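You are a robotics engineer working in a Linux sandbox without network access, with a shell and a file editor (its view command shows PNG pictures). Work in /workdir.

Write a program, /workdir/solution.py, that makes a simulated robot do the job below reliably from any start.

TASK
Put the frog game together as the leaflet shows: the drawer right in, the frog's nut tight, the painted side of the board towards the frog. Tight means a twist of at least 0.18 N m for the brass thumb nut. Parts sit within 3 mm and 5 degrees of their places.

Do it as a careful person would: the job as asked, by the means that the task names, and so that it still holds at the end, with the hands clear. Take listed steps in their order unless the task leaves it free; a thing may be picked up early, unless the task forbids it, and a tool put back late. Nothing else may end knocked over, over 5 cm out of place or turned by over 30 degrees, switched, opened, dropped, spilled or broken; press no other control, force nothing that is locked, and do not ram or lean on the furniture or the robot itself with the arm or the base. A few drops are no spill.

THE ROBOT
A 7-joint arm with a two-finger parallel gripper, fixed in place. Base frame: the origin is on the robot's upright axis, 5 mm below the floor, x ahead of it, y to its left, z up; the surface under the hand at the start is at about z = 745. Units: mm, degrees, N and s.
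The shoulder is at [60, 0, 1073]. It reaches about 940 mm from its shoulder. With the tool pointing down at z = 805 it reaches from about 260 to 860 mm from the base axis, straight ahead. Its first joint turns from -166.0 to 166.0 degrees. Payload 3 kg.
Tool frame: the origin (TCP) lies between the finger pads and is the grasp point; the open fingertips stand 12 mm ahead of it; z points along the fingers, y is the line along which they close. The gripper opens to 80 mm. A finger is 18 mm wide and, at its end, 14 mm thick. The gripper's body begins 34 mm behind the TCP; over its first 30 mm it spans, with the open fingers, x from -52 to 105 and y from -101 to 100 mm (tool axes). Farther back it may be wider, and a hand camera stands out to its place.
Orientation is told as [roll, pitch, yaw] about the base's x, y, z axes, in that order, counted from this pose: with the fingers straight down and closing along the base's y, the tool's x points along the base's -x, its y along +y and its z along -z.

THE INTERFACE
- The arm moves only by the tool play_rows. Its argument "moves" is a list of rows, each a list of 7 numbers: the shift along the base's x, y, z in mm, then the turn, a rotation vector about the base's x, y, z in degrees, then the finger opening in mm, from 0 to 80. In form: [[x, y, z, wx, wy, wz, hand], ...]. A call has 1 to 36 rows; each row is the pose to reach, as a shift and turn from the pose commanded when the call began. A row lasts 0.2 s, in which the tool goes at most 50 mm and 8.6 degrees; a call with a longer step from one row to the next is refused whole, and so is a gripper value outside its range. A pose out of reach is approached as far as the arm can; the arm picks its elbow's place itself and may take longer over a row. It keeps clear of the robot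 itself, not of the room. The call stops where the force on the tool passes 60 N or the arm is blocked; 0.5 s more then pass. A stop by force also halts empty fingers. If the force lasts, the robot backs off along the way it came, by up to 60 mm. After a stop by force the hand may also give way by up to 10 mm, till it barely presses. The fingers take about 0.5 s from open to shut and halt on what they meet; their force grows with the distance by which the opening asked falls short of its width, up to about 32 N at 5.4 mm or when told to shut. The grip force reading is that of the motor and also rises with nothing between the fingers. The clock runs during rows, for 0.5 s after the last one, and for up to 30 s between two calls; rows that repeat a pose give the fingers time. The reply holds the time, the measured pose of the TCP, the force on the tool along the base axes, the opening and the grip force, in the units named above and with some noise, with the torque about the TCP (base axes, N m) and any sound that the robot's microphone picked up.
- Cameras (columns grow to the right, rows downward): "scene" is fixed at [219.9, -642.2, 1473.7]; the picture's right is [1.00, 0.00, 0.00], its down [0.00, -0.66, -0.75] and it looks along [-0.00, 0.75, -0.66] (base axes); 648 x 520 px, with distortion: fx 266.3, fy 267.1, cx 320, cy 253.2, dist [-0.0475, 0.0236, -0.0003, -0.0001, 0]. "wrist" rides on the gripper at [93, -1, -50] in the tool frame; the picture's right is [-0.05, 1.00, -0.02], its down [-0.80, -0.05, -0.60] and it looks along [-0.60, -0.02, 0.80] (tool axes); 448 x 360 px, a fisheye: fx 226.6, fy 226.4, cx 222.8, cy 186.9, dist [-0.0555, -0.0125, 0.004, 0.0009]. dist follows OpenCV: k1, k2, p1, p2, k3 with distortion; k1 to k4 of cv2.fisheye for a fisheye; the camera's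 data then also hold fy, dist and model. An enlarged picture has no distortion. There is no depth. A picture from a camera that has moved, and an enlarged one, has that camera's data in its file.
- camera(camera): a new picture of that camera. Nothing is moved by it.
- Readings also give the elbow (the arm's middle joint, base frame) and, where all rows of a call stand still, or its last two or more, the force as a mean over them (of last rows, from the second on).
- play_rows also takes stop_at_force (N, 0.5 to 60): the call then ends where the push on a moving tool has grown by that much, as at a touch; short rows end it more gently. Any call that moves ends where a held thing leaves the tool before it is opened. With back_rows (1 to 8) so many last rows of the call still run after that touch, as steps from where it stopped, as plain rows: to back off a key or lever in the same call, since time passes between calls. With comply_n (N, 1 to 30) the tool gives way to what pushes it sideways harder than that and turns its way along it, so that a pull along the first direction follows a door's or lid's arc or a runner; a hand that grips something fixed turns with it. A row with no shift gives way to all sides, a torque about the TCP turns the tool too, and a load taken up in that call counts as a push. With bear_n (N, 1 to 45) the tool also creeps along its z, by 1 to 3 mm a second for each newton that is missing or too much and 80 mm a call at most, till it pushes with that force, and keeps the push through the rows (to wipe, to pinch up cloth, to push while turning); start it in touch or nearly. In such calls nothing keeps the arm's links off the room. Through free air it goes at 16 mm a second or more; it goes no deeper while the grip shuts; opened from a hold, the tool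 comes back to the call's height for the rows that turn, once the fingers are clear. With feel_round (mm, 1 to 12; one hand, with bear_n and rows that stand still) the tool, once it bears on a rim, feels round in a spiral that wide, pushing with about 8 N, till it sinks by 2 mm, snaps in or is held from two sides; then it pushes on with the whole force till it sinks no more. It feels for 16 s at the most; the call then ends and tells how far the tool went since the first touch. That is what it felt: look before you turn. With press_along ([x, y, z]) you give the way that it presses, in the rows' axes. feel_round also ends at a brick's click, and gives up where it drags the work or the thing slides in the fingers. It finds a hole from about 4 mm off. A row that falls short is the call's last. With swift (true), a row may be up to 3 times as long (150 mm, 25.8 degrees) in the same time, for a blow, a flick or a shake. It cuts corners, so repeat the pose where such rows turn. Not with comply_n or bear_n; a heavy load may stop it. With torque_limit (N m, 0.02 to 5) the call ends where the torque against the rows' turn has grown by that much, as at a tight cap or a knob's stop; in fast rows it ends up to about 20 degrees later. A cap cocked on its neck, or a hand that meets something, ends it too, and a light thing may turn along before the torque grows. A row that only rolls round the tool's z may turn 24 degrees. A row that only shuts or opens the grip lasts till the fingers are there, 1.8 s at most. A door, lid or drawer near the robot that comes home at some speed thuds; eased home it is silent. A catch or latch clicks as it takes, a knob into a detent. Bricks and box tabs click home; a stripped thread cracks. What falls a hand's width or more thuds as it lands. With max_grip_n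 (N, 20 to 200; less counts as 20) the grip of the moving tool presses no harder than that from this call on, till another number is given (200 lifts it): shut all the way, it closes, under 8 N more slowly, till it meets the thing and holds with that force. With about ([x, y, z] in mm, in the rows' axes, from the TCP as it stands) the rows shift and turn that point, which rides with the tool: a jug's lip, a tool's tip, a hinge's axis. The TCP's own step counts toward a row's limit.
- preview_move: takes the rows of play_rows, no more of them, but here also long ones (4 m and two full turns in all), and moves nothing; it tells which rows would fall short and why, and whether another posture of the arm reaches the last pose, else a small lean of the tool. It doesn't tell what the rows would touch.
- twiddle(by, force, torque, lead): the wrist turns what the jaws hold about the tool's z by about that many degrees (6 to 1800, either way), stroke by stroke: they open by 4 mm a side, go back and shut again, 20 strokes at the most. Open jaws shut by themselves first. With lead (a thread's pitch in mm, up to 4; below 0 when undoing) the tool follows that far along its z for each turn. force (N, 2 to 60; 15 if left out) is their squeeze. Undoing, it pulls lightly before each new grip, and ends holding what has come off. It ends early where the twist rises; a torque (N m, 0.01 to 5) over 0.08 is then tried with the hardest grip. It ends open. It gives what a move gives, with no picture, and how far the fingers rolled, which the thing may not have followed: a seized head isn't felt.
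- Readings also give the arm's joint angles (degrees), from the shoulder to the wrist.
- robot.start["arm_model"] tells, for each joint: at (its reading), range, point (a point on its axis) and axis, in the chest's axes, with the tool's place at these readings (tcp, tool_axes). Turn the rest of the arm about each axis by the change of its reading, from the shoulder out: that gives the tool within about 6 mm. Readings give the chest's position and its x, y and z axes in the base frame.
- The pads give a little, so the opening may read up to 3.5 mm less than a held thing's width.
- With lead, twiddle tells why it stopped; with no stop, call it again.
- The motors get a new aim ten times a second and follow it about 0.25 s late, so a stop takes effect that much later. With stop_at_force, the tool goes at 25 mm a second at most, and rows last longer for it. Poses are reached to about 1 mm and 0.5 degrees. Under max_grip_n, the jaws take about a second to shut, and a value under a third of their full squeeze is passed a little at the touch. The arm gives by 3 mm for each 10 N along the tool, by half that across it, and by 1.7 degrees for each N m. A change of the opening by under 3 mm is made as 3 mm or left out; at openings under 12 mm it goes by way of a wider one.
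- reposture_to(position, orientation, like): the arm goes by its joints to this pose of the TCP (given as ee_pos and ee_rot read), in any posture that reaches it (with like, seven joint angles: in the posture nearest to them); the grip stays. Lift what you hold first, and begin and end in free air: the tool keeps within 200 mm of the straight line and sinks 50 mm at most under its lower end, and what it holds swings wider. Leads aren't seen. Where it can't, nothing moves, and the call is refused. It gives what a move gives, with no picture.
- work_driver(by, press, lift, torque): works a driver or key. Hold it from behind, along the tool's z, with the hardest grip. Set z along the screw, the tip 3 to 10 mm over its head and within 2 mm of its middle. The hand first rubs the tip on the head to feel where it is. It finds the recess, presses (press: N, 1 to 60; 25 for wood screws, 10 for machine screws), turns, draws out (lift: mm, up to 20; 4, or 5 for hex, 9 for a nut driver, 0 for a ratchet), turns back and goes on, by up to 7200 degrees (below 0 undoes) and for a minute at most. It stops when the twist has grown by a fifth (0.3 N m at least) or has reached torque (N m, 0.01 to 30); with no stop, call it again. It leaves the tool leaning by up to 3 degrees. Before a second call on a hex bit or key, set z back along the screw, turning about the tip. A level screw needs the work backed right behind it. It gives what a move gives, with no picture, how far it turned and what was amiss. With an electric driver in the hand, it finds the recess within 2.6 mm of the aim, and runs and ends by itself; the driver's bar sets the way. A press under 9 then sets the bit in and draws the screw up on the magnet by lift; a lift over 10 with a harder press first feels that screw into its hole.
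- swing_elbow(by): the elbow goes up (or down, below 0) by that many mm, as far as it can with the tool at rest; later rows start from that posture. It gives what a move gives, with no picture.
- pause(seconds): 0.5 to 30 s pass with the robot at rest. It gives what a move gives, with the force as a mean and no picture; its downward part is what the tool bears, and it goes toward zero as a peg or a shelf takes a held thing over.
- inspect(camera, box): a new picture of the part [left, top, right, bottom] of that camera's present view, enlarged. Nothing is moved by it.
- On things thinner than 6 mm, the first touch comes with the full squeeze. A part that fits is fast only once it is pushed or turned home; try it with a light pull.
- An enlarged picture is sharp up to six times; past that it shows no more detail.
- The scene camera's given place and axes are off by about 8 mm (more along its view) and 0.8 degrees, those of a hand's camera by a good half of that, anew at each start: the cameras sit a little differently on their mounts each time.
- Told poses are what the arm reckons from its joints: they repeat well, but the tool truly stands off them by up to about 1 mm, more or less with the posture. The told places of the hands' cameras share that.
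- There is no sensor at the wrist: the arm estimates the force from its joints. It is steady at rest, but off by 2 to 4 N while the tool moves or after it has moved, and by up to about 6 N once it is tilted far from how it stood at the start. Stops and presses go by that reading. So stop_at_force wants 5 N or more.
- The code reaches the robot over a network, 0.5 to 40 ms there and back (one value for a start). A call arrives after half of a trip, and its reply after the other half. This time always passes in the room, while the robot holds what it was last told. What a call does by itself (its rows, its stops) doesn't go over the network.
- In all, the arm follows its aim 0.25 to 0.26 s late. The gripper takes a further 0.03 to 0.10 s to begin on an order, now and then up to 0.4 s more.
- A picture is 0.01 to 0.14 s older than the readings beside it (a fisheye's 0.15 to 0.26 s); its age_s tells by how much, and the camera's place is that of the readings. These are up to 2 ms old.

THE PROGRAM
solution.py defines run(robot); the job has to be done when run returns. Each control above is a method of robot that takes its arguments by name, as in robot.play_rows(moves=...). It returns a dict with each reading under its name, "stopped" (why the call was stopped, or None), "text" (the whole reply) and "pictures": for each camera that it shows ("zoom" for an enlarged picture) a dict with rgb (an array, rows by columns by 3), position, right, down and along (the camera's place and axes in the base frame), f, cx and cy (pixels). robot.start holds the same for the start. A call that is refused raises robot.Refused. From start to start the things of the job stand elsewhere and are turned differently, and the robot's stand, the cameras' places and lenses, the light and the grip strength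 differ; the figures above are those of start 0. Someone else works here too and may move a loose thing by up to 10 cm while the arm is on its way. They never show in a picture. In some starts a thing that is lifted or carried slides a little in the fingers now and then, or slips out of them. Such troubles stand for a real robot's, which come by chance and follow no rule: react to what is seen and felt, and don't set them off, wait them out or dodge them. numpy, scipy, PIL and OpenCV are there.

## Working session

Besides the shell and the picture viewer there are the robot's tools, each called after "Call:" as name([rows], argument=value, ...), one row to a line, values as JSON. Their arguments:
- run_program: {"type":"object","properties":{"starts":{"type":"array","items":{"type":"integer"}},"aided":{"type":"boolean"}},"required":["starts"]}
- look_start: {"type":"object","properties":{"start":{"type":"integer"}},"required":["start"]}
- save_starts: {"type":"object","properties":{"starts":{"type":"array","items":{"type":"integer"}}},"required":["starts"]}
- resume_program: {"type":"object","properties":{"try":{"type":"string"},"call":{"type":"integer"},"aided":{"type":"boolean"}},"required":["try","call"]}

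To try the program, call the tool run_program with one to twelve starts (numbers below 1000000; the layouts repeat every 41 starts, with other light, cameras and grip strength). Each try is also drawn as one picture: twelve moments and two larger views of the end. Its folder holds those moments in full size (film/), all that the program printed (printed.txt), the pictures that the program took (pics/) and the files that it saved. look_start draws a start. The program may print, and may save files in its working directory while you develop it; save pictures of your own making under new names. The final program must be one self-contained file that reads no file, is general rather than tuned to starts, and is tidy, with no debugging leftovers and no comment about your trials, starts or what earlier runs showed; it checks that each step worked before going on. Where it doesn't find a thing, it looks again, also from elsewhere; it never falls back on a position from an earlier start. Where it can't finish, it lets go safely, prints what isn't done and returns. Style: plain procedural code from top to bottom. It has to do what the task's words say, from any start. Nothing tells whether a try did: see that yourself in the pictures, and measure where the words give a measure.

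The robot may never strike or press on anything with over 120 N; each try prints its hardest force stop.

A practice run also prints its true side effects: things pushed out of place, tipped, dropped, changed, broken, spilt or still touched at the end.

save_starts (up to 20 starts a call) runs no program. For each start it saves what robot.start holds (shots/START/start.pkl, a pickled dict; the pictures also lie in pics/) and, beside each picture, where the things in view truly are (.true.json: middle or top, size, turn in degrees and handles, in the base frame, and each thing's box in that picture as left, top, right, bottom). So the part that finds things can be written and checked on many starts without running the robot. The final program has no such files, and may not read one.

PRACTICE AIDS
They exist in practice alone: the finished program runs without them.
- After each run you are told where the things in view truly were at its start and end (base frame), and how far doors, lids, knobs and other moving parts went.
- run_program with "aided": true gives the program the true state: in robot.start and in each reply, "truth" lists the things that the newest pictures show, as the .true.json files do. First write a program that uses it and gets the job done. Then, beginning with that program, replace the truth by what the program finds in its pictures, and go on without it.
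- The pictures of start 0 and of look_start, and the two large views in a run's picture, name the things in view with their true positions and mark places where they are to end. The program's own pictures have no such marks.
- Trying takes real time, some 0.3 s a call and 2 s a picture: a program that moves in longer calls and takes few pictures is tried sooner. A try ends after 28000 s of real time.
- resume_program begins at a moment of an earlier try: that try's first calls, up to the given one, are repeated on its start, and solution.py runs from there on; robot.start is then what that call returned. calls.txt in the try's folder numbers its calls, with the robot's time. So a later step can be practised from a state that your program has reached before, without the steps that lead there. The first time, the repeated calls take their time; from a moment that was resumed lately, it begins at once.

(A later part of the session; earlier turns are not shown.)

Call:
run_program(starts=[28,29,30,31,32,33,34,35,36,37,38,39])

```text
start 28: the program ran to its end; ended at 942 s after 458 calls; force stops 0; side effects: none; picture: runs/026_start28/film.png
truly, at the start (base frame, mm): frog game case middle [511.0, 333.0, 804.0], turned 120.0 degrees; scoring drawer middle [450.0, 637.0, 767.0], turned 141.0 degrees; green frog middle [636.0, 117.0, 774.0], turned 9.0 degrees; paddle wheel middle [637.0, 430.0, 758.0], turned -100.0 degrees; painted back board middle [780.0, 293.0, 810.0], turned 165.0 degrees; brass hoop middle [714.0, 218.0, 783.0], turned 151.0 degrees; brass hoop middle [790.0, 176.0, 783.0], turned 151.0 degrees; brass thumb nut middle [768.0, -19.0, 753.0], turned 113.0 degrees; drilled block middle [752.0, 197.0, 755.0], turned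 -29.0 degrees
truly, at the end (base frame, mm): frog game case middle [470.0, 329.0, 804.0], turned 135.0 degrees; scoring drawer middle [480.0, 338.0, 776.0], turned 135.0 degrees; green frog middle [448.0, 330.0, 841.0], turned 136.0 degrees; paddle wheel middle [501.0, 360.0, 840.0], turned -45.0 degrees; painted back board middle [424.0, 283.0, 871.0], turned 135.0 degrees; brass hoop middle [446.0, 415.0, 834.0], turned 135.0 degrees; brass hoop middle [556.0, 305.0, 834.0], turned 135.0 degrees; brass thumb nut middle [414.0, 358.0, 824.0], turned -53.0 degrees; grooved block middle [780.0, 293.0, 759.0], turned -16.0 degrees; drilled block middle [752.0, 197.0, 755.0], turned -29.0 degrees; leaflet middle [845.0, 550.0, 883.0], turned -48.0 degrees

start 29: the program ran to its end; ended at 1126 s after 500 calls; force stops 0; side effects: none; picture: runs/026_start29/film.png
truly, at the start (base frame, mm): frog game case middle [513.0, 472.0, 796.0], turned 38.0 degrees; scoring drawer middle [338.0, 607.0, 760.0], turned 137.0 degrees; green frog middle [545.0, 264.0, 767.0], turned 32.0 degrees; paddle wheel middle [649.0, 352.0, 751.0], turned -69.0 degrees; painted back board middle [784.0, 276.0, 802.0], turned 124.0 degrees; brass hoop middle [671.0, 207.0, 776.0], turned 151.0 degrees; brass hoop middle [747.0, 166.0, 776.0], turned 151.0 degrees; brass thumb nut middle [692.0, 47.0, 746.0], turned -113.0 degrees
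truly, at the end (base frame, mm): frog game case middle [460.0, 428.0, 796.0], turned -132.0 degrees; scoring drawer middle [450.0, 437.0, 769.0], turned -132.0 degrees; green frog middle [460.0, 406.0, 834.0], turned -132.0 degrees; paddle wheel middle [707.0, 412.0, 751.0], turned -69.0 degrees; painted back board middle [784.0, 276.0, 802.0], turned 124.0 degrees; brass hoop middle [671.0, 207.0, 776.0], turned 151.0 degrees; brass hoop middle [747.0, 166.0, 776.0], turned 151.0 degrees; brass thumb nut middle [434.0, 370.0, 816.0], turned -103.0 degrees; drilled block middle [709.0, 187.0, 748.0], turned -29.0 degrees
Not done: wheel, first hoop, second hoop, board,

start 30: the program ran to its end; ended at 1009 s after 492 calls; force stops 0; side effects: none; picture: runs/026_start30/film.png
truly, at the start (base frame, mm): frog game case middle [96.0, 628.0, 803.0], turned -1.0 degrees; scoring drawer middle [-308.0, 634.0, 764.0], turned 133.0 degrees; green frog middle [172.0, 400.0, 771.0], turned 147.0 degrees; paddle wheel middle [63.0, 449.0, 754.0], turned -70.0 degrees; painted back board middle [369.0, 706.0, 810.0], turned 145.0 degrees; brass hoop middle [321.0, 565.0, 781.0], turned 4.0 degrees; brass hoop middle [414.0, 572.0, 781.0], turned -175.0 degrees; brass thumb nut middle [348.0, 336.0, 748.0], turned 53.0 degrees; drilled block middle [367.0, 568.0, 750.0], turned 5.0 degrees; grooved block middle [369.0, 706.0, 754.0], turned -35.0 degrees
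truly, at the end (base frame, mm): frog game case middle [-49.0, 634.0, 803.0], turned 74.0 degrees; scoring drawer middle [-35.0, 631.0, 773.0], turned 74.0 degrees; green frog middle [-60.0, 656.0, 843.0], turned 74.0 degrees; paddle wheel middle [-3.0, 622.0, 842.0], turned 74.0 degrees; painted back board middle [-117.0, 653.0, 875.0], turned 74.0 degrees; brass hoop middle [-27.0, 541.0, 835.0], turned 74.0 degrees; brass hoop middle [19.0, 702.0, 835.0], turned -106.0 degrees; brass thumb nut middle [-51.0, 702.0, 824.0], turned 103.0 degrees; leaflet middle [-1.0, 879.0, 864.0], turned -4.0 degrees

start 31: the program ran to its end; ended at 927 s after 418 calls; force stops 0; side effects: none; picture: runs/026_start31/film.png
truly, at the start (base frame, mm): frog game case middle [532.0, 251.0, 803.0], turned -18.0 degrees; scoring drawer middle [285.0, 366.0, 767.0], turned -120.0 degrees; green frog middle [579.0, -11.0, 774.0], turned -43.0 degrees; paddle wheel middle [390.0, 506.0, 758.0], turned 137.0 degrees; painted back board middle [782.0, 100.0, 809.0], turned 105.0 degrees; brass hoop middle [677.0, 54.0, 783.0], turned 143.0 degrees; brass hoop middle [747.0, 2.0, 783.0], turned 143.0 degrees; brass thumb nut middle [685.0, -55.0, 752.0], turned -95.0 degrees; leaflet middle [655.0, 495.0, 877.0], turned -46.0 degrees
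truly, at the end (base frame, mm): frog game case middle [533.0, 254.0, 803.0], turned -18.0 degrees; scoring drawer middle [530.0, 242.0, 776.0], turned -18.0 degrees; green frog middle [553.0, 263.0, 841.0], turned -18.0 degrees; paddle wheel middle [390.0, 506.0, 758.0], turned 137.0 degrees; painted back board middle [782.0, 100.0, 809.0], turned 105.0 degrees; brass hoop middle [680.0, 58.0, 783.0], turned 145.0 degrees; brass hoop middle [750.0, 7.0, 783.0], turned 145.0 degrees; brass thumb nut middle [713.0, -20.0, 758.0], turned 28.0 degrees; drilled block middle [715.0, 32.0, 754.0], turned -35.0 degrees; grooved block middle [782.0, 100.0, 758.0], turned -75.0 degrees
Not done: nut, wheel, first hoop, second hoop, board,

start 32: the program ran to its end; ended at 1358 s after 681 calls; force stops 0; side effects: none; picture: runs/026_start32/film.png
truly, at the start (base frame, mm): frog game case middle [561.0, 488.0, 801.0], turned 155.0 degrees; scoring drawer middle [275.0, 646.0, 765.0], turned 17.0 degrees; green frog middle [549.0, 290.0, 772.0], turned 146.0 degrees; paddle wheel middle [460.0, 758.0, 756.0], turned -109.0 degrees; painted back board middle [761.0, 326.0, 808.0], turned 143.0 degrees; brass hoop middle [661.0, 300.0, 781.0], turned 127.0 degrees; brass hoop middle [714.0, 230.0, 781.0], turned 127.0 degrees; brass thumb nut middle [583.0, 173.0, 750.0], turned -131.0 degrees
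truly, at the end (base frame, mm): frog game case middle [450.0, 504.0, 801.0], turned -145.0 degrees; scoring drawer middle [442.0, 515.0, 774.0], turned -145.0 degrees; green frog middle [446.0, 482.0, 839.0], turned -145.0 degrees; paddle wheel middle [425.0, 540.0, 838.0], turned -144.0 degrees; painted back board middle [487.0, 450.0, 869.0], turned -145.0 degrees; brass hoop middle [362.0, 495.0, 831.0], turned -145.0 degrees; brass hoop middle [489.0, 585.0, 831.0], turned -145.0 degrees; brass thumb nut middle [412.0, 453.0, 821.0], turned 100.0 degrees

start 33: the program ran to its end; ended at 1154 s after 557 calls; force stops 0; side effects: none; picture: runs/026_start33/film.png
truly, at the start (base frame, mm): frog game case middle [542.0, 417.0, 796.0], turned -125.0 degrees; scoring drawer middle [396.0, 689.0, 756.0], turned -141.0 degrees; green frog middle [619.0, 233.0, 764.0], turned 136.0 degrees; paddle wheel middle [325.0, 472.0, 746.0], turned -32.0 degrees; painted back board middle [840.0, 388.0, 803.0], turned 175.0 degrees; brass hoop middle [694.0, 300.0, 774.0], turned 142.0 degrees; brass hoop middle [771.0, 241.0, 774.0], turned 142.0 degrees; brass thumb nut middle [746.0, 177.0, 740.0], turned -163.0 degrees
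truly, at the end (base frame, mm): frog game case middle [568.0, 463.0, 796.0], turned -134.0 degrees; scoring drawer middle [557.0, 474.0, 766.0], turned -134.0 degrees; green frog middle [568.0, 438.0, 838.0], turned -134.0 degrees; paddle wheel middle [533.0, 497.0, 837.0], turned -134.0 degrees; painted back board middle [840.0, 388.0, 803.0], turned 175.0 degrees; brass hoop middle [694.0, 300.0, 774.0], turned 142.0 degrees; brass hoop middle [771.0, 241.0, 774.0], turned 142.0 degrees; brass thumb nut middle [536.0, 400.0, 818.0], turned -156.0 degrees; drilled block middle [733.0, 270.0, 742.0], turned -38.0 degrees; grooved block middle [840.0, 388.0, 746.0], turned -5.0 degrees
Not done: first hoop, second hoop, board,

start 34: the program ran to its end; ended at 1016 s after 467 calls; force stops 0; side effects: none; picture: runs/026_start34/film.png
truly, at the start (base frame, mm): frog game case middle [525.0, 230.0, 791.0], turned 49.0 degrees; scoring drawer middle [240.0, 423.0, 754.0], turned -62.0 degrees; green frog middle [558.0, 27.0, 761.0], turned 92.0 degrees; paddle wheel middle [492.0, 393.0, 745.0], turned -75.0 degrees; painted back board middle [800.0, 7.0, 797.0], turned -90.0 degrees; brass hoop middle [658.0, 44.0, 770.0], turned 116.0 degrees; brass hoop middle [697.0, -35.0, 770.0], turned 116.0 degrees; brass thumb nut middle [646.0, -73.0, 739.0], turned -121.0 degrees
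truly, at the end (base frame, mm): frog game case middle [402.0, 188.0, 791.0], turned 110.0 degrees; scoring drawer middle [414.0, 192.0, 763.0], turned 110.0 degrees; green frog middle [382.0, 197.0, 828.0], turned 110.0 degrees; paddle wheel middle [443.0, 201.0, 827.0], turned -70.0 degrees; painted back board middle [341.0, 164.0, 858.0], turned 110.0 degrees; brass hoop middle [416.0, 276.0, 821.0], turned 110.0 degrees; brass hoop middle [470.0, 130.0, 821.0], turned 110.0 degrees; brass thumb nut middle [363.0, 238.0, 811.0], turned -175.0 degrees; leaflet middle [681.0, 450.0, 857.0], turned -50.0 degrees

start 35: the program ran to its end; ended at 776 s after 385 calls; force stops 0; side effects: none; picture: runs/026_start35/film.png
truly, at the start (base frame, mm): frog game case middle [518.0, 355.0, 800.0], turned 147.0 degrees; scoring drawer middle [300.0, 620.0, 761.0], turned -180.0 degrees; green frog middle [580.0, 40.0, 768.0], turned -14.0 degrees; paddle wheel middle [381.0, 270.0, 751.0], turned -23.0 degrees; painted back board middle [846.0, 206.0, 806.0], turned 120.0 degrees; brass hoop middle [685.0, 195.0, 777.0], turned 140.0 degrees; brass hoop middle [757.0, 134.0, 777.0], turned 140.0 degrees; brass thumb nut middle [650.0, 105.0, 745.0], turned -42.0 degrees; drilled block middle [721.0, 165.0, 747.0], turned -40.0 degrees
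truly, at the end (base frame, mm): frog game case middle [583.0, 352.0, 800.0], turned -144.0 degrees; scoring drawer middle [575.0, 364.0, 770.0], turned -144.0 degrees; green frog middle [579.0, 328.0, 840.0], turned -144.0 degrees; paddle wheel middle [555.0, 389.0, 839.0], turned 37.0 degrees; painted back board middle [624.0, 294.0, 872.0], turned -144.0 degrees; brass hoop middle [488.0, 340.0, 832.0], turned -143.0 degrees; brass hoop middle [623.0, 439.0, 832.0], turned -143.0 degrees; brass thumb nut middle [543.0, 296.0, 821.0], turned 101.0 degrees; leaflet middle [741.0, 596.0, 860.0], turned -41.0 degrees; drilled block middle [721.0, 164.0, 747.0], turned -40.0 degrees

start 36: the program ran to its end; ended at 2896 s after 1581 calls; force stops 0; side effects: none; picture: runs/026_start36/film.png
truly, at the start (base frame, mm): frog game case middle [304.0, 487.0, 801.0], turned -105.0 degrees; scoring drawer middle [65.0, 689.0, 762.0], turned -30.0 degrees; green frog middle [581.0, 409.0, 770.0], turned -48.0 degrees; paddle wheel middle [340.0, 673.0, 753.0], turned 70.0 degrees; painted back board middle [714.0, 429.0, 807.0], turned 149.0 degrees; brass hoop middle [446.0, 239.0, 779.0], turned -150.0 degrees; brass hoop middle [526.0, 285.0, 779.0], turned 31.0 degrees; brass thumb nut middle [568.0, 165.0, 747.0], turned 129.0 degrees; drilled block middle [486.0, 262.0, 749.0], turned 30.0 degrees
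truly, at the end (base frame, mm): frog game case middle [304.0, 487.0, 801.0], turned -105.0 degrees; scoring drawer middle [65.0, 689.0, 762.0], turned -30.0 degrees; green frog middle [557.0, 392.0, 770.0], turned -60.0 degrees; paddle wheel middle [340.0, 673.0, 753.0], turned 70.0 degrees; painted back board middle [714.0, 429.0, 807.0], turned 149.0 degrees; brass hoop middle [446.0, 239.0, 779.0], turned -150.0 degrees; brass hoop middle [526.0, 285.0, 779.0], turned 31.0 degrees; brass thumb nut middle [568.0, 165.0, 747.0], turned 129.0 degrees; drilled block middle [486.0, 262.0, 749.0], turned 30.0 degrees; grooved block middle [714.0, 429.0, 753.0], turned -31.0 degrees
Not done: drawer, frog, nut, wheel, first hoop, second hoop, board,

start 37: the program ran to its end; ended at 7653 s after 2059 calls; force stops 0; side effects: none; picture: runs/026_start37/film.png
truly, at the start (base frame, mm): frog game case middle [580.0, 358.0, 787.0], turned -142.0 degrees; scoring drawer middle [327.0, 595.0, 751.0], turned 114.0 degrees; green frog middle [628.0, 90.0, 758.0], turned -9.0 degrees; paddle wheel middle [403.0, 430.0, 743.0], turned -157.0 degrees; painted back board middle [770.0, 184.0, 793.0], turned 146.0 degrees; brass hoop middle [644.0, 195.0, 767.0], turned 141.0 degrees; brass hoop middle [710.0, 141.0, 767.0], turned 141.0 degrees; brass thumb nut middle [717.0, -22.0, 737.0], turned 92.0 degrees
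truly, at the end (base frame, mm): frog game case middle [545.0, 354.0, 787.0], turned -148.0 degrees; scoring drawer middle [537.0, 367.0, 760.0], turned -147.0 degrees; green frog middle [540.0, 334.0, 824.0], turned -147.0 degrees; paddle wheel middle [165.0, 503.0, 743.0], turned 90.0 degrees; painted back board middle [770.0, 184.0, 793.0], turned 146.0 degrees; brass hoop middle [644.0, 195.0, 767.0], turned 141.0 degrees; brass hoop middle [710.0, 141.0, 767.0], turned 141.0 degrees; brass thumb nut middle [355.0, 351.0, 737.0], turned 29.0 degrees
Not done: nut, wheel, first hoop, second hoop, board,

start 38: the program ran to its end; ended at 826 s after 410 calls; force stops 0; side effects: none; picture: runs/026_start38/film.png
truly, at the start (base frame, mm): frog game case middle [475.0, 505.0, 792.0], turned -47.0 degrees; scoring drawer middle [149.0, 624.0, 754.0], turned -94.0 degrees; green frog middle [461.0, 256.0, 761.0], turned 62.0 degrees; paddle wheel middle [305.0, 381.0, 744.0], turned -24.0 degrees; painted back board middle [738.0, 354.0, 799.0], turned 144.0 degrees; brass hoop middle [574.0, 336.0, 770.0], turned 131.0 degrees; brass hoop middle [634.0, 266.0, 770.0], turned 131.0 degrees; brass thumb nut middle [555.0, 126.0, 738.0], turned 86.0 degrees
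truly, at the end (base frame, mm): frog game case middle [474.0, 564.0, 792.0], turned -45.0 degrees; scoring drawer middle [464.0, 553.0, 763.0], turned -45.0 degrees; green frog middle [497.0, 563.0, 832.0], turned -45.0 degrees; paddle wheel middle [441.0, 531.0, 830.0], turned 135.0 degrees; painted back board middle [523.0, 612.0, 863.0], turned -45.0 degrees; brass hoop middle [498.0, 473.0, 824.0], turned 134.0 degrees; brass hoop middle [383.0, 590.0, 824.0], turned -46.0 degrees; brass thumb nut middle [533.0, 533.0, 813.0], turned 139.0 degrees; leaflet middle [637.0, 699.0, 863.0], turned -36.0 degrees; drilled block middle [603.0, 302.0, 740.0], turned -49.0 degrees

start 39: the program ran to its end; ended at 939 s after 451 calls; force stops 1, the hardest at 60 N; side effects: none; picture: runs/026_start39/film.png
truly, at the start (base frame, mm): frog game case middle [457.0, 355.0, 804.0], turned 74.0 degrees; scoring drawer middle [215.0, 550.0, 765.0], turned -178.0 degrees; green frog middle [596.0, 154.0, 772.0], turned 113.0 degrees; paddle wheel middle [383.0, 742.0, 755.0], turned 17.0 degrees; painted back board middle [731.0, 345.0, 810.0], turned 123.0 degrees; brass hoop middle [651.0, 289.0, 782.0], turned 126.0 degrees; brass hoop middle [705.0, 214.0, 782.0], turned 126.0 degrees; brass thumb nut middle [673.0, 124.0, 749.0], turned 75.0 degrees
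truly, at the end (base frame, mm): frog game case middle [428.0, 383.0, 804.0], turned -145.0 degrees; scoring drawer middle [421.0, 395.0, 774.0], turned -145.0 degrees; green frog middle [424.0, 360.0, 844.0], turned -145.0 degrees; paddle wheel middle [402.0, 421.0, 842.0], turned 35.0 degrees; painted back board middle [469.0, 326.0, 875.0], turned -145.0 degrees; brass hoop middle [334.0, 373.0, 835.0], turned -145.0 degrees; brass hoop middle [469.0, 469.0, 835.0], turned -145.0 degrees; brass thumb nut middle [388.0, 329.0, 825.0], turned -76.0 degrees
```

```bash
cd /workdir; wc -l src/*.py dev/*.py; ls runs | tail -30
```

```text
021: 12 starts, only start 9 assembled (12 starts run in parallel: 22 min); many different failures being analysed
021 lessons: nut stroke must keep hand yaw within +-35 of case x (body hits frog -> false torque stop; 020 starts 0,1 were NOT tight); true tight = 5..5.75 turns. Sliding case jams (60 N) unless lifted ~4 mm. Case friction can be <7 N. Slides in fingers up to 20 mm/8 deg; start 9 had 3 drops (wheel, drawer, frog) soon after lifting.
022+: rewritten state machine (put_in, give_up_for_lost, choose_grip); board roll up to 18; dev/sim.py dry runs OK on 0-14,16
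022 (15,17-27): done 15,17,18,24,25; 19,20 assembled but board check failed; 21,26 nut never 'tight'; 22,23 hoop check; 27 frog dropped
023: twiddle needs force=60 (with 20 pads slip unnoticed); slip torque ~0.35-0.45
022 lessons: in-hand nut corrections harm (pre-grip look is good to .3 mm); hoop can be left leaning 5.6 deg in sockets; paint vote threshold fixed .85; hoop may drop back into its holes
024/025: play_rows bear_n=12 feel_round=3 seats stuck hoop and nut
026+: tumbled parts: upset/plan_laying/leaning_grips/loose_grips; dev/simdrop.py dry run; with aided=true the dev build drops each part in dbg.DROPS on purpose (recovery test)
    78 src/10_geom.py
    94 src/15_shapes.py
   127 src/20_motion.py
    79 src/25_clear.py
   278 src/30_pictures.py
   289 src/40_survey.py
   235 src/50_handling.py
   133 src/60_room.py
   258 src/70_job.py
    80 dev/base.py
    57 dev/cal.py
    50 dev/cam.py
    54 dev/dbg.py
    26 dev/e1.py
     5 dev/e10.py
     9 dev/e2.py
    11 dev/e3.py
    33 dev/e4.py
    21 dev/e5.py
    12 dev/e6.py
    19 dev/e7.py
    11 dev/e8.py
    20 dev/e8a.py
    10 dev/e9.py
    28 dev/e9a.py
     9 dev/ed.py
    32 dev/lg.py
     6 dev/m1.py
    20 dev/maps.py
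    22 dev/meas.py
    11 dev/mont.py
    28 dev/off.py
    91 dev/old_edges.py
    11 dev/show.py
    51 dev/sim.py
    15 dev/simdrop.py
    17 dev/sv.py
     4 dev/why.py
  2334 total
021_start7
021_start8
021_start9
022_start15
022_start17
022_start18
022_start19
022_start20
022_start21
022_start22
022_start23
022_start24
022_start25
022_start26
022_start27
023_start21
024_start24
025_start23
026_start28
026_start29
026_start30
026_start31
026_start32
026_start33
026_start34
026_start35
026_start36
026_start37
026_start38
026_start39
```

```bash
cd /workdir; cat src/10_geom.py src/15_shapes.py src/20_motion.py
```

```text
"""Put the frog game together: drawer, frog, thumb nut, paddle wheel, hoops, back board.

Poses are 4 x 4 matrices in the base frame (mm). The parts' shapes are given for a
case 250 mm wide; W["k"] is the measured scale of the game at hand.
"""
from functools import lru_cache
from itertools import combinations, product

import cv2
import numpy as np
from scipy import ndimage
from scipy.spatial import ConvexHull, KDTree
from scipy.spatial.transform import Rotation

W = {}  # what is known of the robot and the table, filled in as the job goes on
X, Y, Z = np.eye(3)


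# ---------------------------------------------------------------- geometry

def shift(x=0.0, y=0.0, z=0.0):
    pose = np.eye(4)
    pose[:3, 3] = x, y, z
    return pose


def turn(x=0.0, y=0.0, z=0.0):
    """The pose of a rotation vector, in degrees."""
    pose = np.eye(4)
    pose[:3, :3] = cv2.Rodrigues(np.radians([x, y, z], dtype=float))[0]
    return pose


def upright(x, y, z, yaw):
    return shift(x, y, z) @ turn(z=yaw)


def nudged(pose, six):
    """The pose after a shift and a turn in its own axes."""
    return pose @ shift(*six[:3]) @ turn(*six[3:6])


def inverse(pose):
    return np.linalg.inv(pose)


def place(pose, points):
    return np.asarray(points, float) @ pose[:3, :3].T + pose[:3, 3]


def rotvec(pose):
    return Rotation.from_matrix(pose[:3, :3]).as_rotvec(degrees=True)


def heading(v):
    return np.degrees(np.arctan2(v[1], v[0]))


def yaw_of(pose):
    return heading(pose[:3, 0])


def tilt_of(pose):
    return np.degrees(np.arccos(np.clip(pose[2, 2], -1, 1)))


def wrap(angle, low=-180.0):
    return (angle - low) % 360 + low


def unit(v):
    return v / (np.linalg.norm(v, axis=-1, keepdims=True) + 1e-12)


def corners(xs, ys, zs):
    return np.array([[x, y, z] for x in xs for y in ys for z in zs], float)


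# ---------------------------------------------------------------- shapes

# A shape is a list of convex solids, each a colour, its corners and their hull.

def solid(colour, points):
    points = np.array(points, float)
    return colour, points, ConvexHull(points)


def block(colour, xs, ys, zs):
    return solid(colour, corners(xs, ys, zs))


def ring(centre, r, axis=Z, n=24):
    u = unit(np.cross(axis, X if abs(axis[0]) < 0.9 else Y))
    a = np.linspace(0, 2 * np.pi, n, endpoint=False)[:, None]
    return np.array(centre) + r * (np.cos(a) * u + np.sin(a) * np.cross(axis, u))


def rod(colour, a, b, r, n=12):
    axis = unit(np.subtract(b, a, dtype=float))
    return solid(colour, [*ring(a, r, axis, n), *ring(b, r, axis, n)])


def egg(colour, centre, radii, lean=0.0):
    ball = np.vstack([ring(Z * np.sin(a), np.cos(a), n=12) for a in np.linspace(-1.4, 1.4, 7)])
    return solid(colour, place(shift(*centre) @ turn(x=lean), 1.015 * ball * radii))


DECK = 69.0  # the case's frame is the middle of its deck, this high over the table
HOLES = np.array([[-80, -45, 0], [-80, 20, 0], [0, -45, 0], [80, -45, 0]], float)
SIDES = (-1, 1)
WIRE = [(24, 0, 0), *[(24 * np.cos(a), 0, 38 + 24 * np.sin(a)) for a in np.linspace(0, np.pi, 9)],
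        (-24, 0, 0)]
SHAPES = {
    "case": [block("red", (-125, 125), (-80, 80), (-66, -14)),
             block("deck", (-125, 125), (-80, 80), (-14, 0)),
             *[rod("white", h, h + 0.05 * Z, 17.95, 32) for h in HOLES],
             *[rod("hole", h, h + 0.1 * Z, 15.85, 32) for h in HOLES],
             *[block("wood", (100 * s, 122 * s), (55.5, 79.5), (0, 50)) for s in SIDES],
             *[block("any", (19 * s, 23.5 * s), (-53.8, -36.2), (0, 35)) for s in SIDES]],
    "drawer": [block("wood", (-112, 112), (-54.5, 75.5), (0, 4)),
               *[block("wood", (x - 3, x + 3), (-54.5, 75.5), (0, 41)) for x in (-109, -37.5, 37.5, 109)],
               block("wood", (-109, 109), (75.5, 81.5), (0, 41)),
               block("yellow", (-112, 112), (-62.5, -54.5), (2, 44.5)),
               rod("wood", (0, -80.3, 22), (0, -72.8, 22), 10)],
    "frog": [solid("brass", [(x, y * s, z) for x, y in ((-40.5, 12), (-24, 24), (24, 24), (74.5, 12))
                             for s in SIDES for z in (0, 4)]),
             *[rod("hole", (x, 0, 3.95), (x, 0, 4.05), 3.5, 16) for x in (-33, 62)],
             egg("green", (0, 5, 19), (18, 19, 16)),
             egg("green", (0, -17, 30), (19, 18, 7), 10),
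             egg("green", (0, -9, 45), (19.5, 19, 7), -44),
             *[egg("green", (17 * s, 7, 15), (6.7, 16, 10)) for s in SIDES],
             *[egg("green", (14 * s, -16, 19), (4.5, 4.5, 15)) for s in SIDES],
             *[egg("any", (11 * s, -3, 53), (5.5, 5.5, 5.5)) for s in SIDES]],
    "nut": [rod("brass", (0, 0, 4), (0, 0, 14), 12.05, 32), rod("any", (0, 0, 0), (0, 0, 4), 8),
            *[rod("hole", (0, 0, z - 0.05), (0, 0, z + 0.05), 3.3, 16) for z in (0, 14)]],
    "wheel": [*[solid(colour, place(turn(x=a), corners((-18, 18), (2.5, 17), (-1.3, 1.3))))
                for colour, a in (("yellow", 45), ("red", 135), ("yellow", 225), ("red", 315))],
              rod("any", (-31, 0, 0), (31, 0, 0), 3)],
    "hoop": [rod("brass", a, b, 2.9) for a, b in zip(WIRE, WIRE[1:])],
    "board": [block("blue", (-108, 108), (-4, 4), (0, 120))],
    "groove": [block("wood", (-70, 70), (5 * s, 30 * s), (0, 26)) for s in SIDES],
    "drilled": [block("wood", (-85, 85), (-18, 18), (0, 18))],
    "leaflet": [solid("white", [(200 * s, y, z) for s in SIDES for y, z in ((0, 0), (178, 256), (190, 0))]),
                block("any", (-900, 900), (200, 260), (0, 700))],  # with the wall behind it
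}
SHAPES.update(knob=SHAPES["drawer"][-1:], bore=SHAPES["nut"][-1:])


def kind_of(name):
    return name.split()[-1]


def shape_of(name):
    return SHAPES[kind_of(name)]


def points_of(name, pose):
    return place(pose, np.vstack([points for _, points, _ in shape_of(name)]) * W["k"])


@lru_cache
def hand_shape(gap):
    """The hand in its own frame: z runs up the fingers, the camera is at -x. It sees the first five solids."""
    shape = [block("any", (-22, 22), (-101, 101), (34, 100))]
    for s in SIDES:
        y = s * (gap / 2 + np.array([0, 14.5, 8, 12, 26.5]))
        shape.append(block("any", (-9.3, 9.3), y[:2], (-12.2, 6)))
        shape.append(solid("any", [*corners((-9.3, 9.3), y[1:3], [6]), *corners((-10.5, 10.5), y[3:], (23, 36))]))
    return shape + [block("any", (-32, 32), (-101, 101), (55, 100)), block("any", (22, 52), (-16, 16), (45, 100)),
                    block("any", (-118, -76), (-16, 16), (42, 110)), rod("any", 100 * Z, 280 * Z, 62)]


# ---------------------------------------------------------------- moving the arm

SHOULDER = np.array([60.0, 0.0, 1073.0])


def call(control, **arguments):
    """Use a control of the robot and keep its readings."""
    reply = getattr(W["robot"], control)(**arguments)
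    if "ee_pos" in reply:
        W["hand"] = shift(*reply["ee_pos"])
        W["hand"][:3, :3] = Rotation.from_euler("xyz", reply["ee_rot"], degrees=True).as_matrix()
        W["gap"] = reply["finger_gap"]
        W["joints"], W["force"], W["torque"] = reply["joint angles"], np.array(reply["wrist_force"]), np.array(reply["wrist_torque"])  # DEV
    return reply


def bearing(point):
    return heading(point[:2] - SHOULDER[:2])


def radius(point):
    return np.linalg.norm(point[:2] - SHOULDER[:2])


def polar(angle, distance, z):
    return np.array([*(SHOULDER + distance * turn(z=angle)[:3, 0])[:2], z])


def wrist_for(pose):
    """For a pose of the hand: how far the wrist is from the shoulder, how far it twists and how far it bends."""
    flange, up = place(pose, [0, 0, 207]), pose[:3, 2]
    forearm = homeward = unit((SHOULDER - flange) * [1, 1, 0])
    for _ in range(4):
        across = forearm - up * (forearm @ up)
        side = np.copysign(1, across @ homeward)
        slack = max(0, 0.45 - np.linalg.norm(across))  # with the wrist nearly straight, the elbow swings instead
        inward = unit(side * across + slack * unit(homeward - up * (homeward @ up)))
        line = SHOULDER - flange - 88 * inward
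        stretch, line = np.linalg.norm(line), unit(line)
        bend = np.arccos(min((stretch ** 2 + 393 ** 2 - 327 ** 2) / (2 * stretch * 393), 1)) + 0.21
        forearm = np.cos(bend) * line + np.sin(bend) * unit(Z - line * line[2])
    return stretch, wrap(-heading(-inward @ pose[:3, :3]), -135), side * np.degrees(np.arccos(min(forearm @ up, 1)))


def turn_of(pose):
    """The hand's turn about the upright, counted from its bearing."""
    return wrap(heading([pose[0, 0] + pose[1, 1], pose[1, 0] - pose[0, 1]]) - bearing(pose[:3, 3]), -135)


def strain(pose):
    """0 for a pose that the arm takes with ease, 1 at its limits, more beyond them."""
    (stretch, twist, bend), plain = wrist_for(pose), turn_of(pose)
    twist = max(abs(plain - 45), abs(wrap(twist, plain - 180) - 45))
    return max(0, (stretch - 685) / 30, (290 - stretch) / 60, (twist - 125) / 30, (5 - bend) / 33)


def between(a, b, step, step_turn):
    """Evenly spaced poses on the straight way from a to b."""
    way, spin = b[:3, 3] - a[:3, 3], rotvec(b @ inverse(a))
    n = int(max(np.linalg.norm(way) / step, np.linalg.norm(spin) / step_turn)) + 1
    return [shift(*(a[:3, 3] + way * t)) @ turn(*(spin * t)) @ shift(*-a[:3, 3]) @ a
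            for t in np.arange(1, n + 1) / n]


def play(rows, **options):
    moves = [[*map(float, row), float(np.clip(W["opening"], 0, 80))] for row in rows]
    return call("play_rows", moves=moves, **options)["stopped"]


def move(*poses, step=40.0, step_turn=7.5, **options):
    """Go through the poses in straight lines. Returns why the arm stopped early, or None."""
    path = [W["hand"]]
    for pose in poses:
        path += between(path[-1], pose, step, step_turn)
    for first in range(1, len(path), 36):
        start = path[first - 1]
        rows = [[*(p[:3, 3] - start[:3, 3]), *rotvec(p @ inverse(start))] for p in path[first:first + 36]]
        stopped = play(rows, **options)
        if stopped:
            return stopped
    return None


def feel(*poses, force=10.0, step=5.0):
    """Go slowly, and stop at a touch."""
    return move(*poses, step=step, step_turn=3, stop_at_force=force)


def off_by(a, b):
    return np.linalg.norm(a[:3, 3] - b[:3, 3]), np.linalg.norm(rotvec(a @ inverse(b)))


def near(a, b, distance, angle):
    return np.less(off_by(a, b), (distance, angle)).all()


def settle(pose):
    """Go to a pose close by, and take out what the joints' friction leaves of the way."""
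    move(pose, step=5, step_turn=3)
    for _ in range(3):
        if near(W["hand"], pose, 0.45, 0.35):
            break
        play([0.7 * np.r_[pose[:3, 3] - W["hand"][:3, 3], rotvec(pose @ inverse(W["hand"]))]])


def fingers(opening, **options):
    W["opening"] = opening
    play([np.zeros(6)] * 2, **options)


def arc(a, b, height, pull=0.0):
    """A way from a up to the height, round the robot (pull mm nearer to it) and down to b."""
    def polar_form(pose):
        away, twist = bearing(pose[:3, 3]), turn_of(pose)
        lean = rotvec(turn(z=-away) @ pose @ turn(z=-twist))
        return np.r_[away, radius(pose[:3, 3]), max(pose[2, 3], height), twist, lean]

    start, end, path = polar_form(a), polar_form(b), []
    change = np.abs(end - start)
    spin = abs(end[0] + end[3] - start[0] - start[3]) + np.linalg.norm(change[4:])
    n = int(max((change[0] * 13 + change[1] + change[2] + 3 * pull) / 38, spin / 7)) + 1
    for away, distance, z, twist, *lean in np.linspace(start, end, n + 1):
        pose = upright(*polar(away, distance - pull * np.sin(np.pi * len(path) / n), z), away) @ turn(*lean) @ turn(z=twist)
        path.append(shift(*(-max(0, wrist_for(pose)[0] - 715) * turn(z=away)[:3, 0])) @ pose)
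    return path + [b]
```

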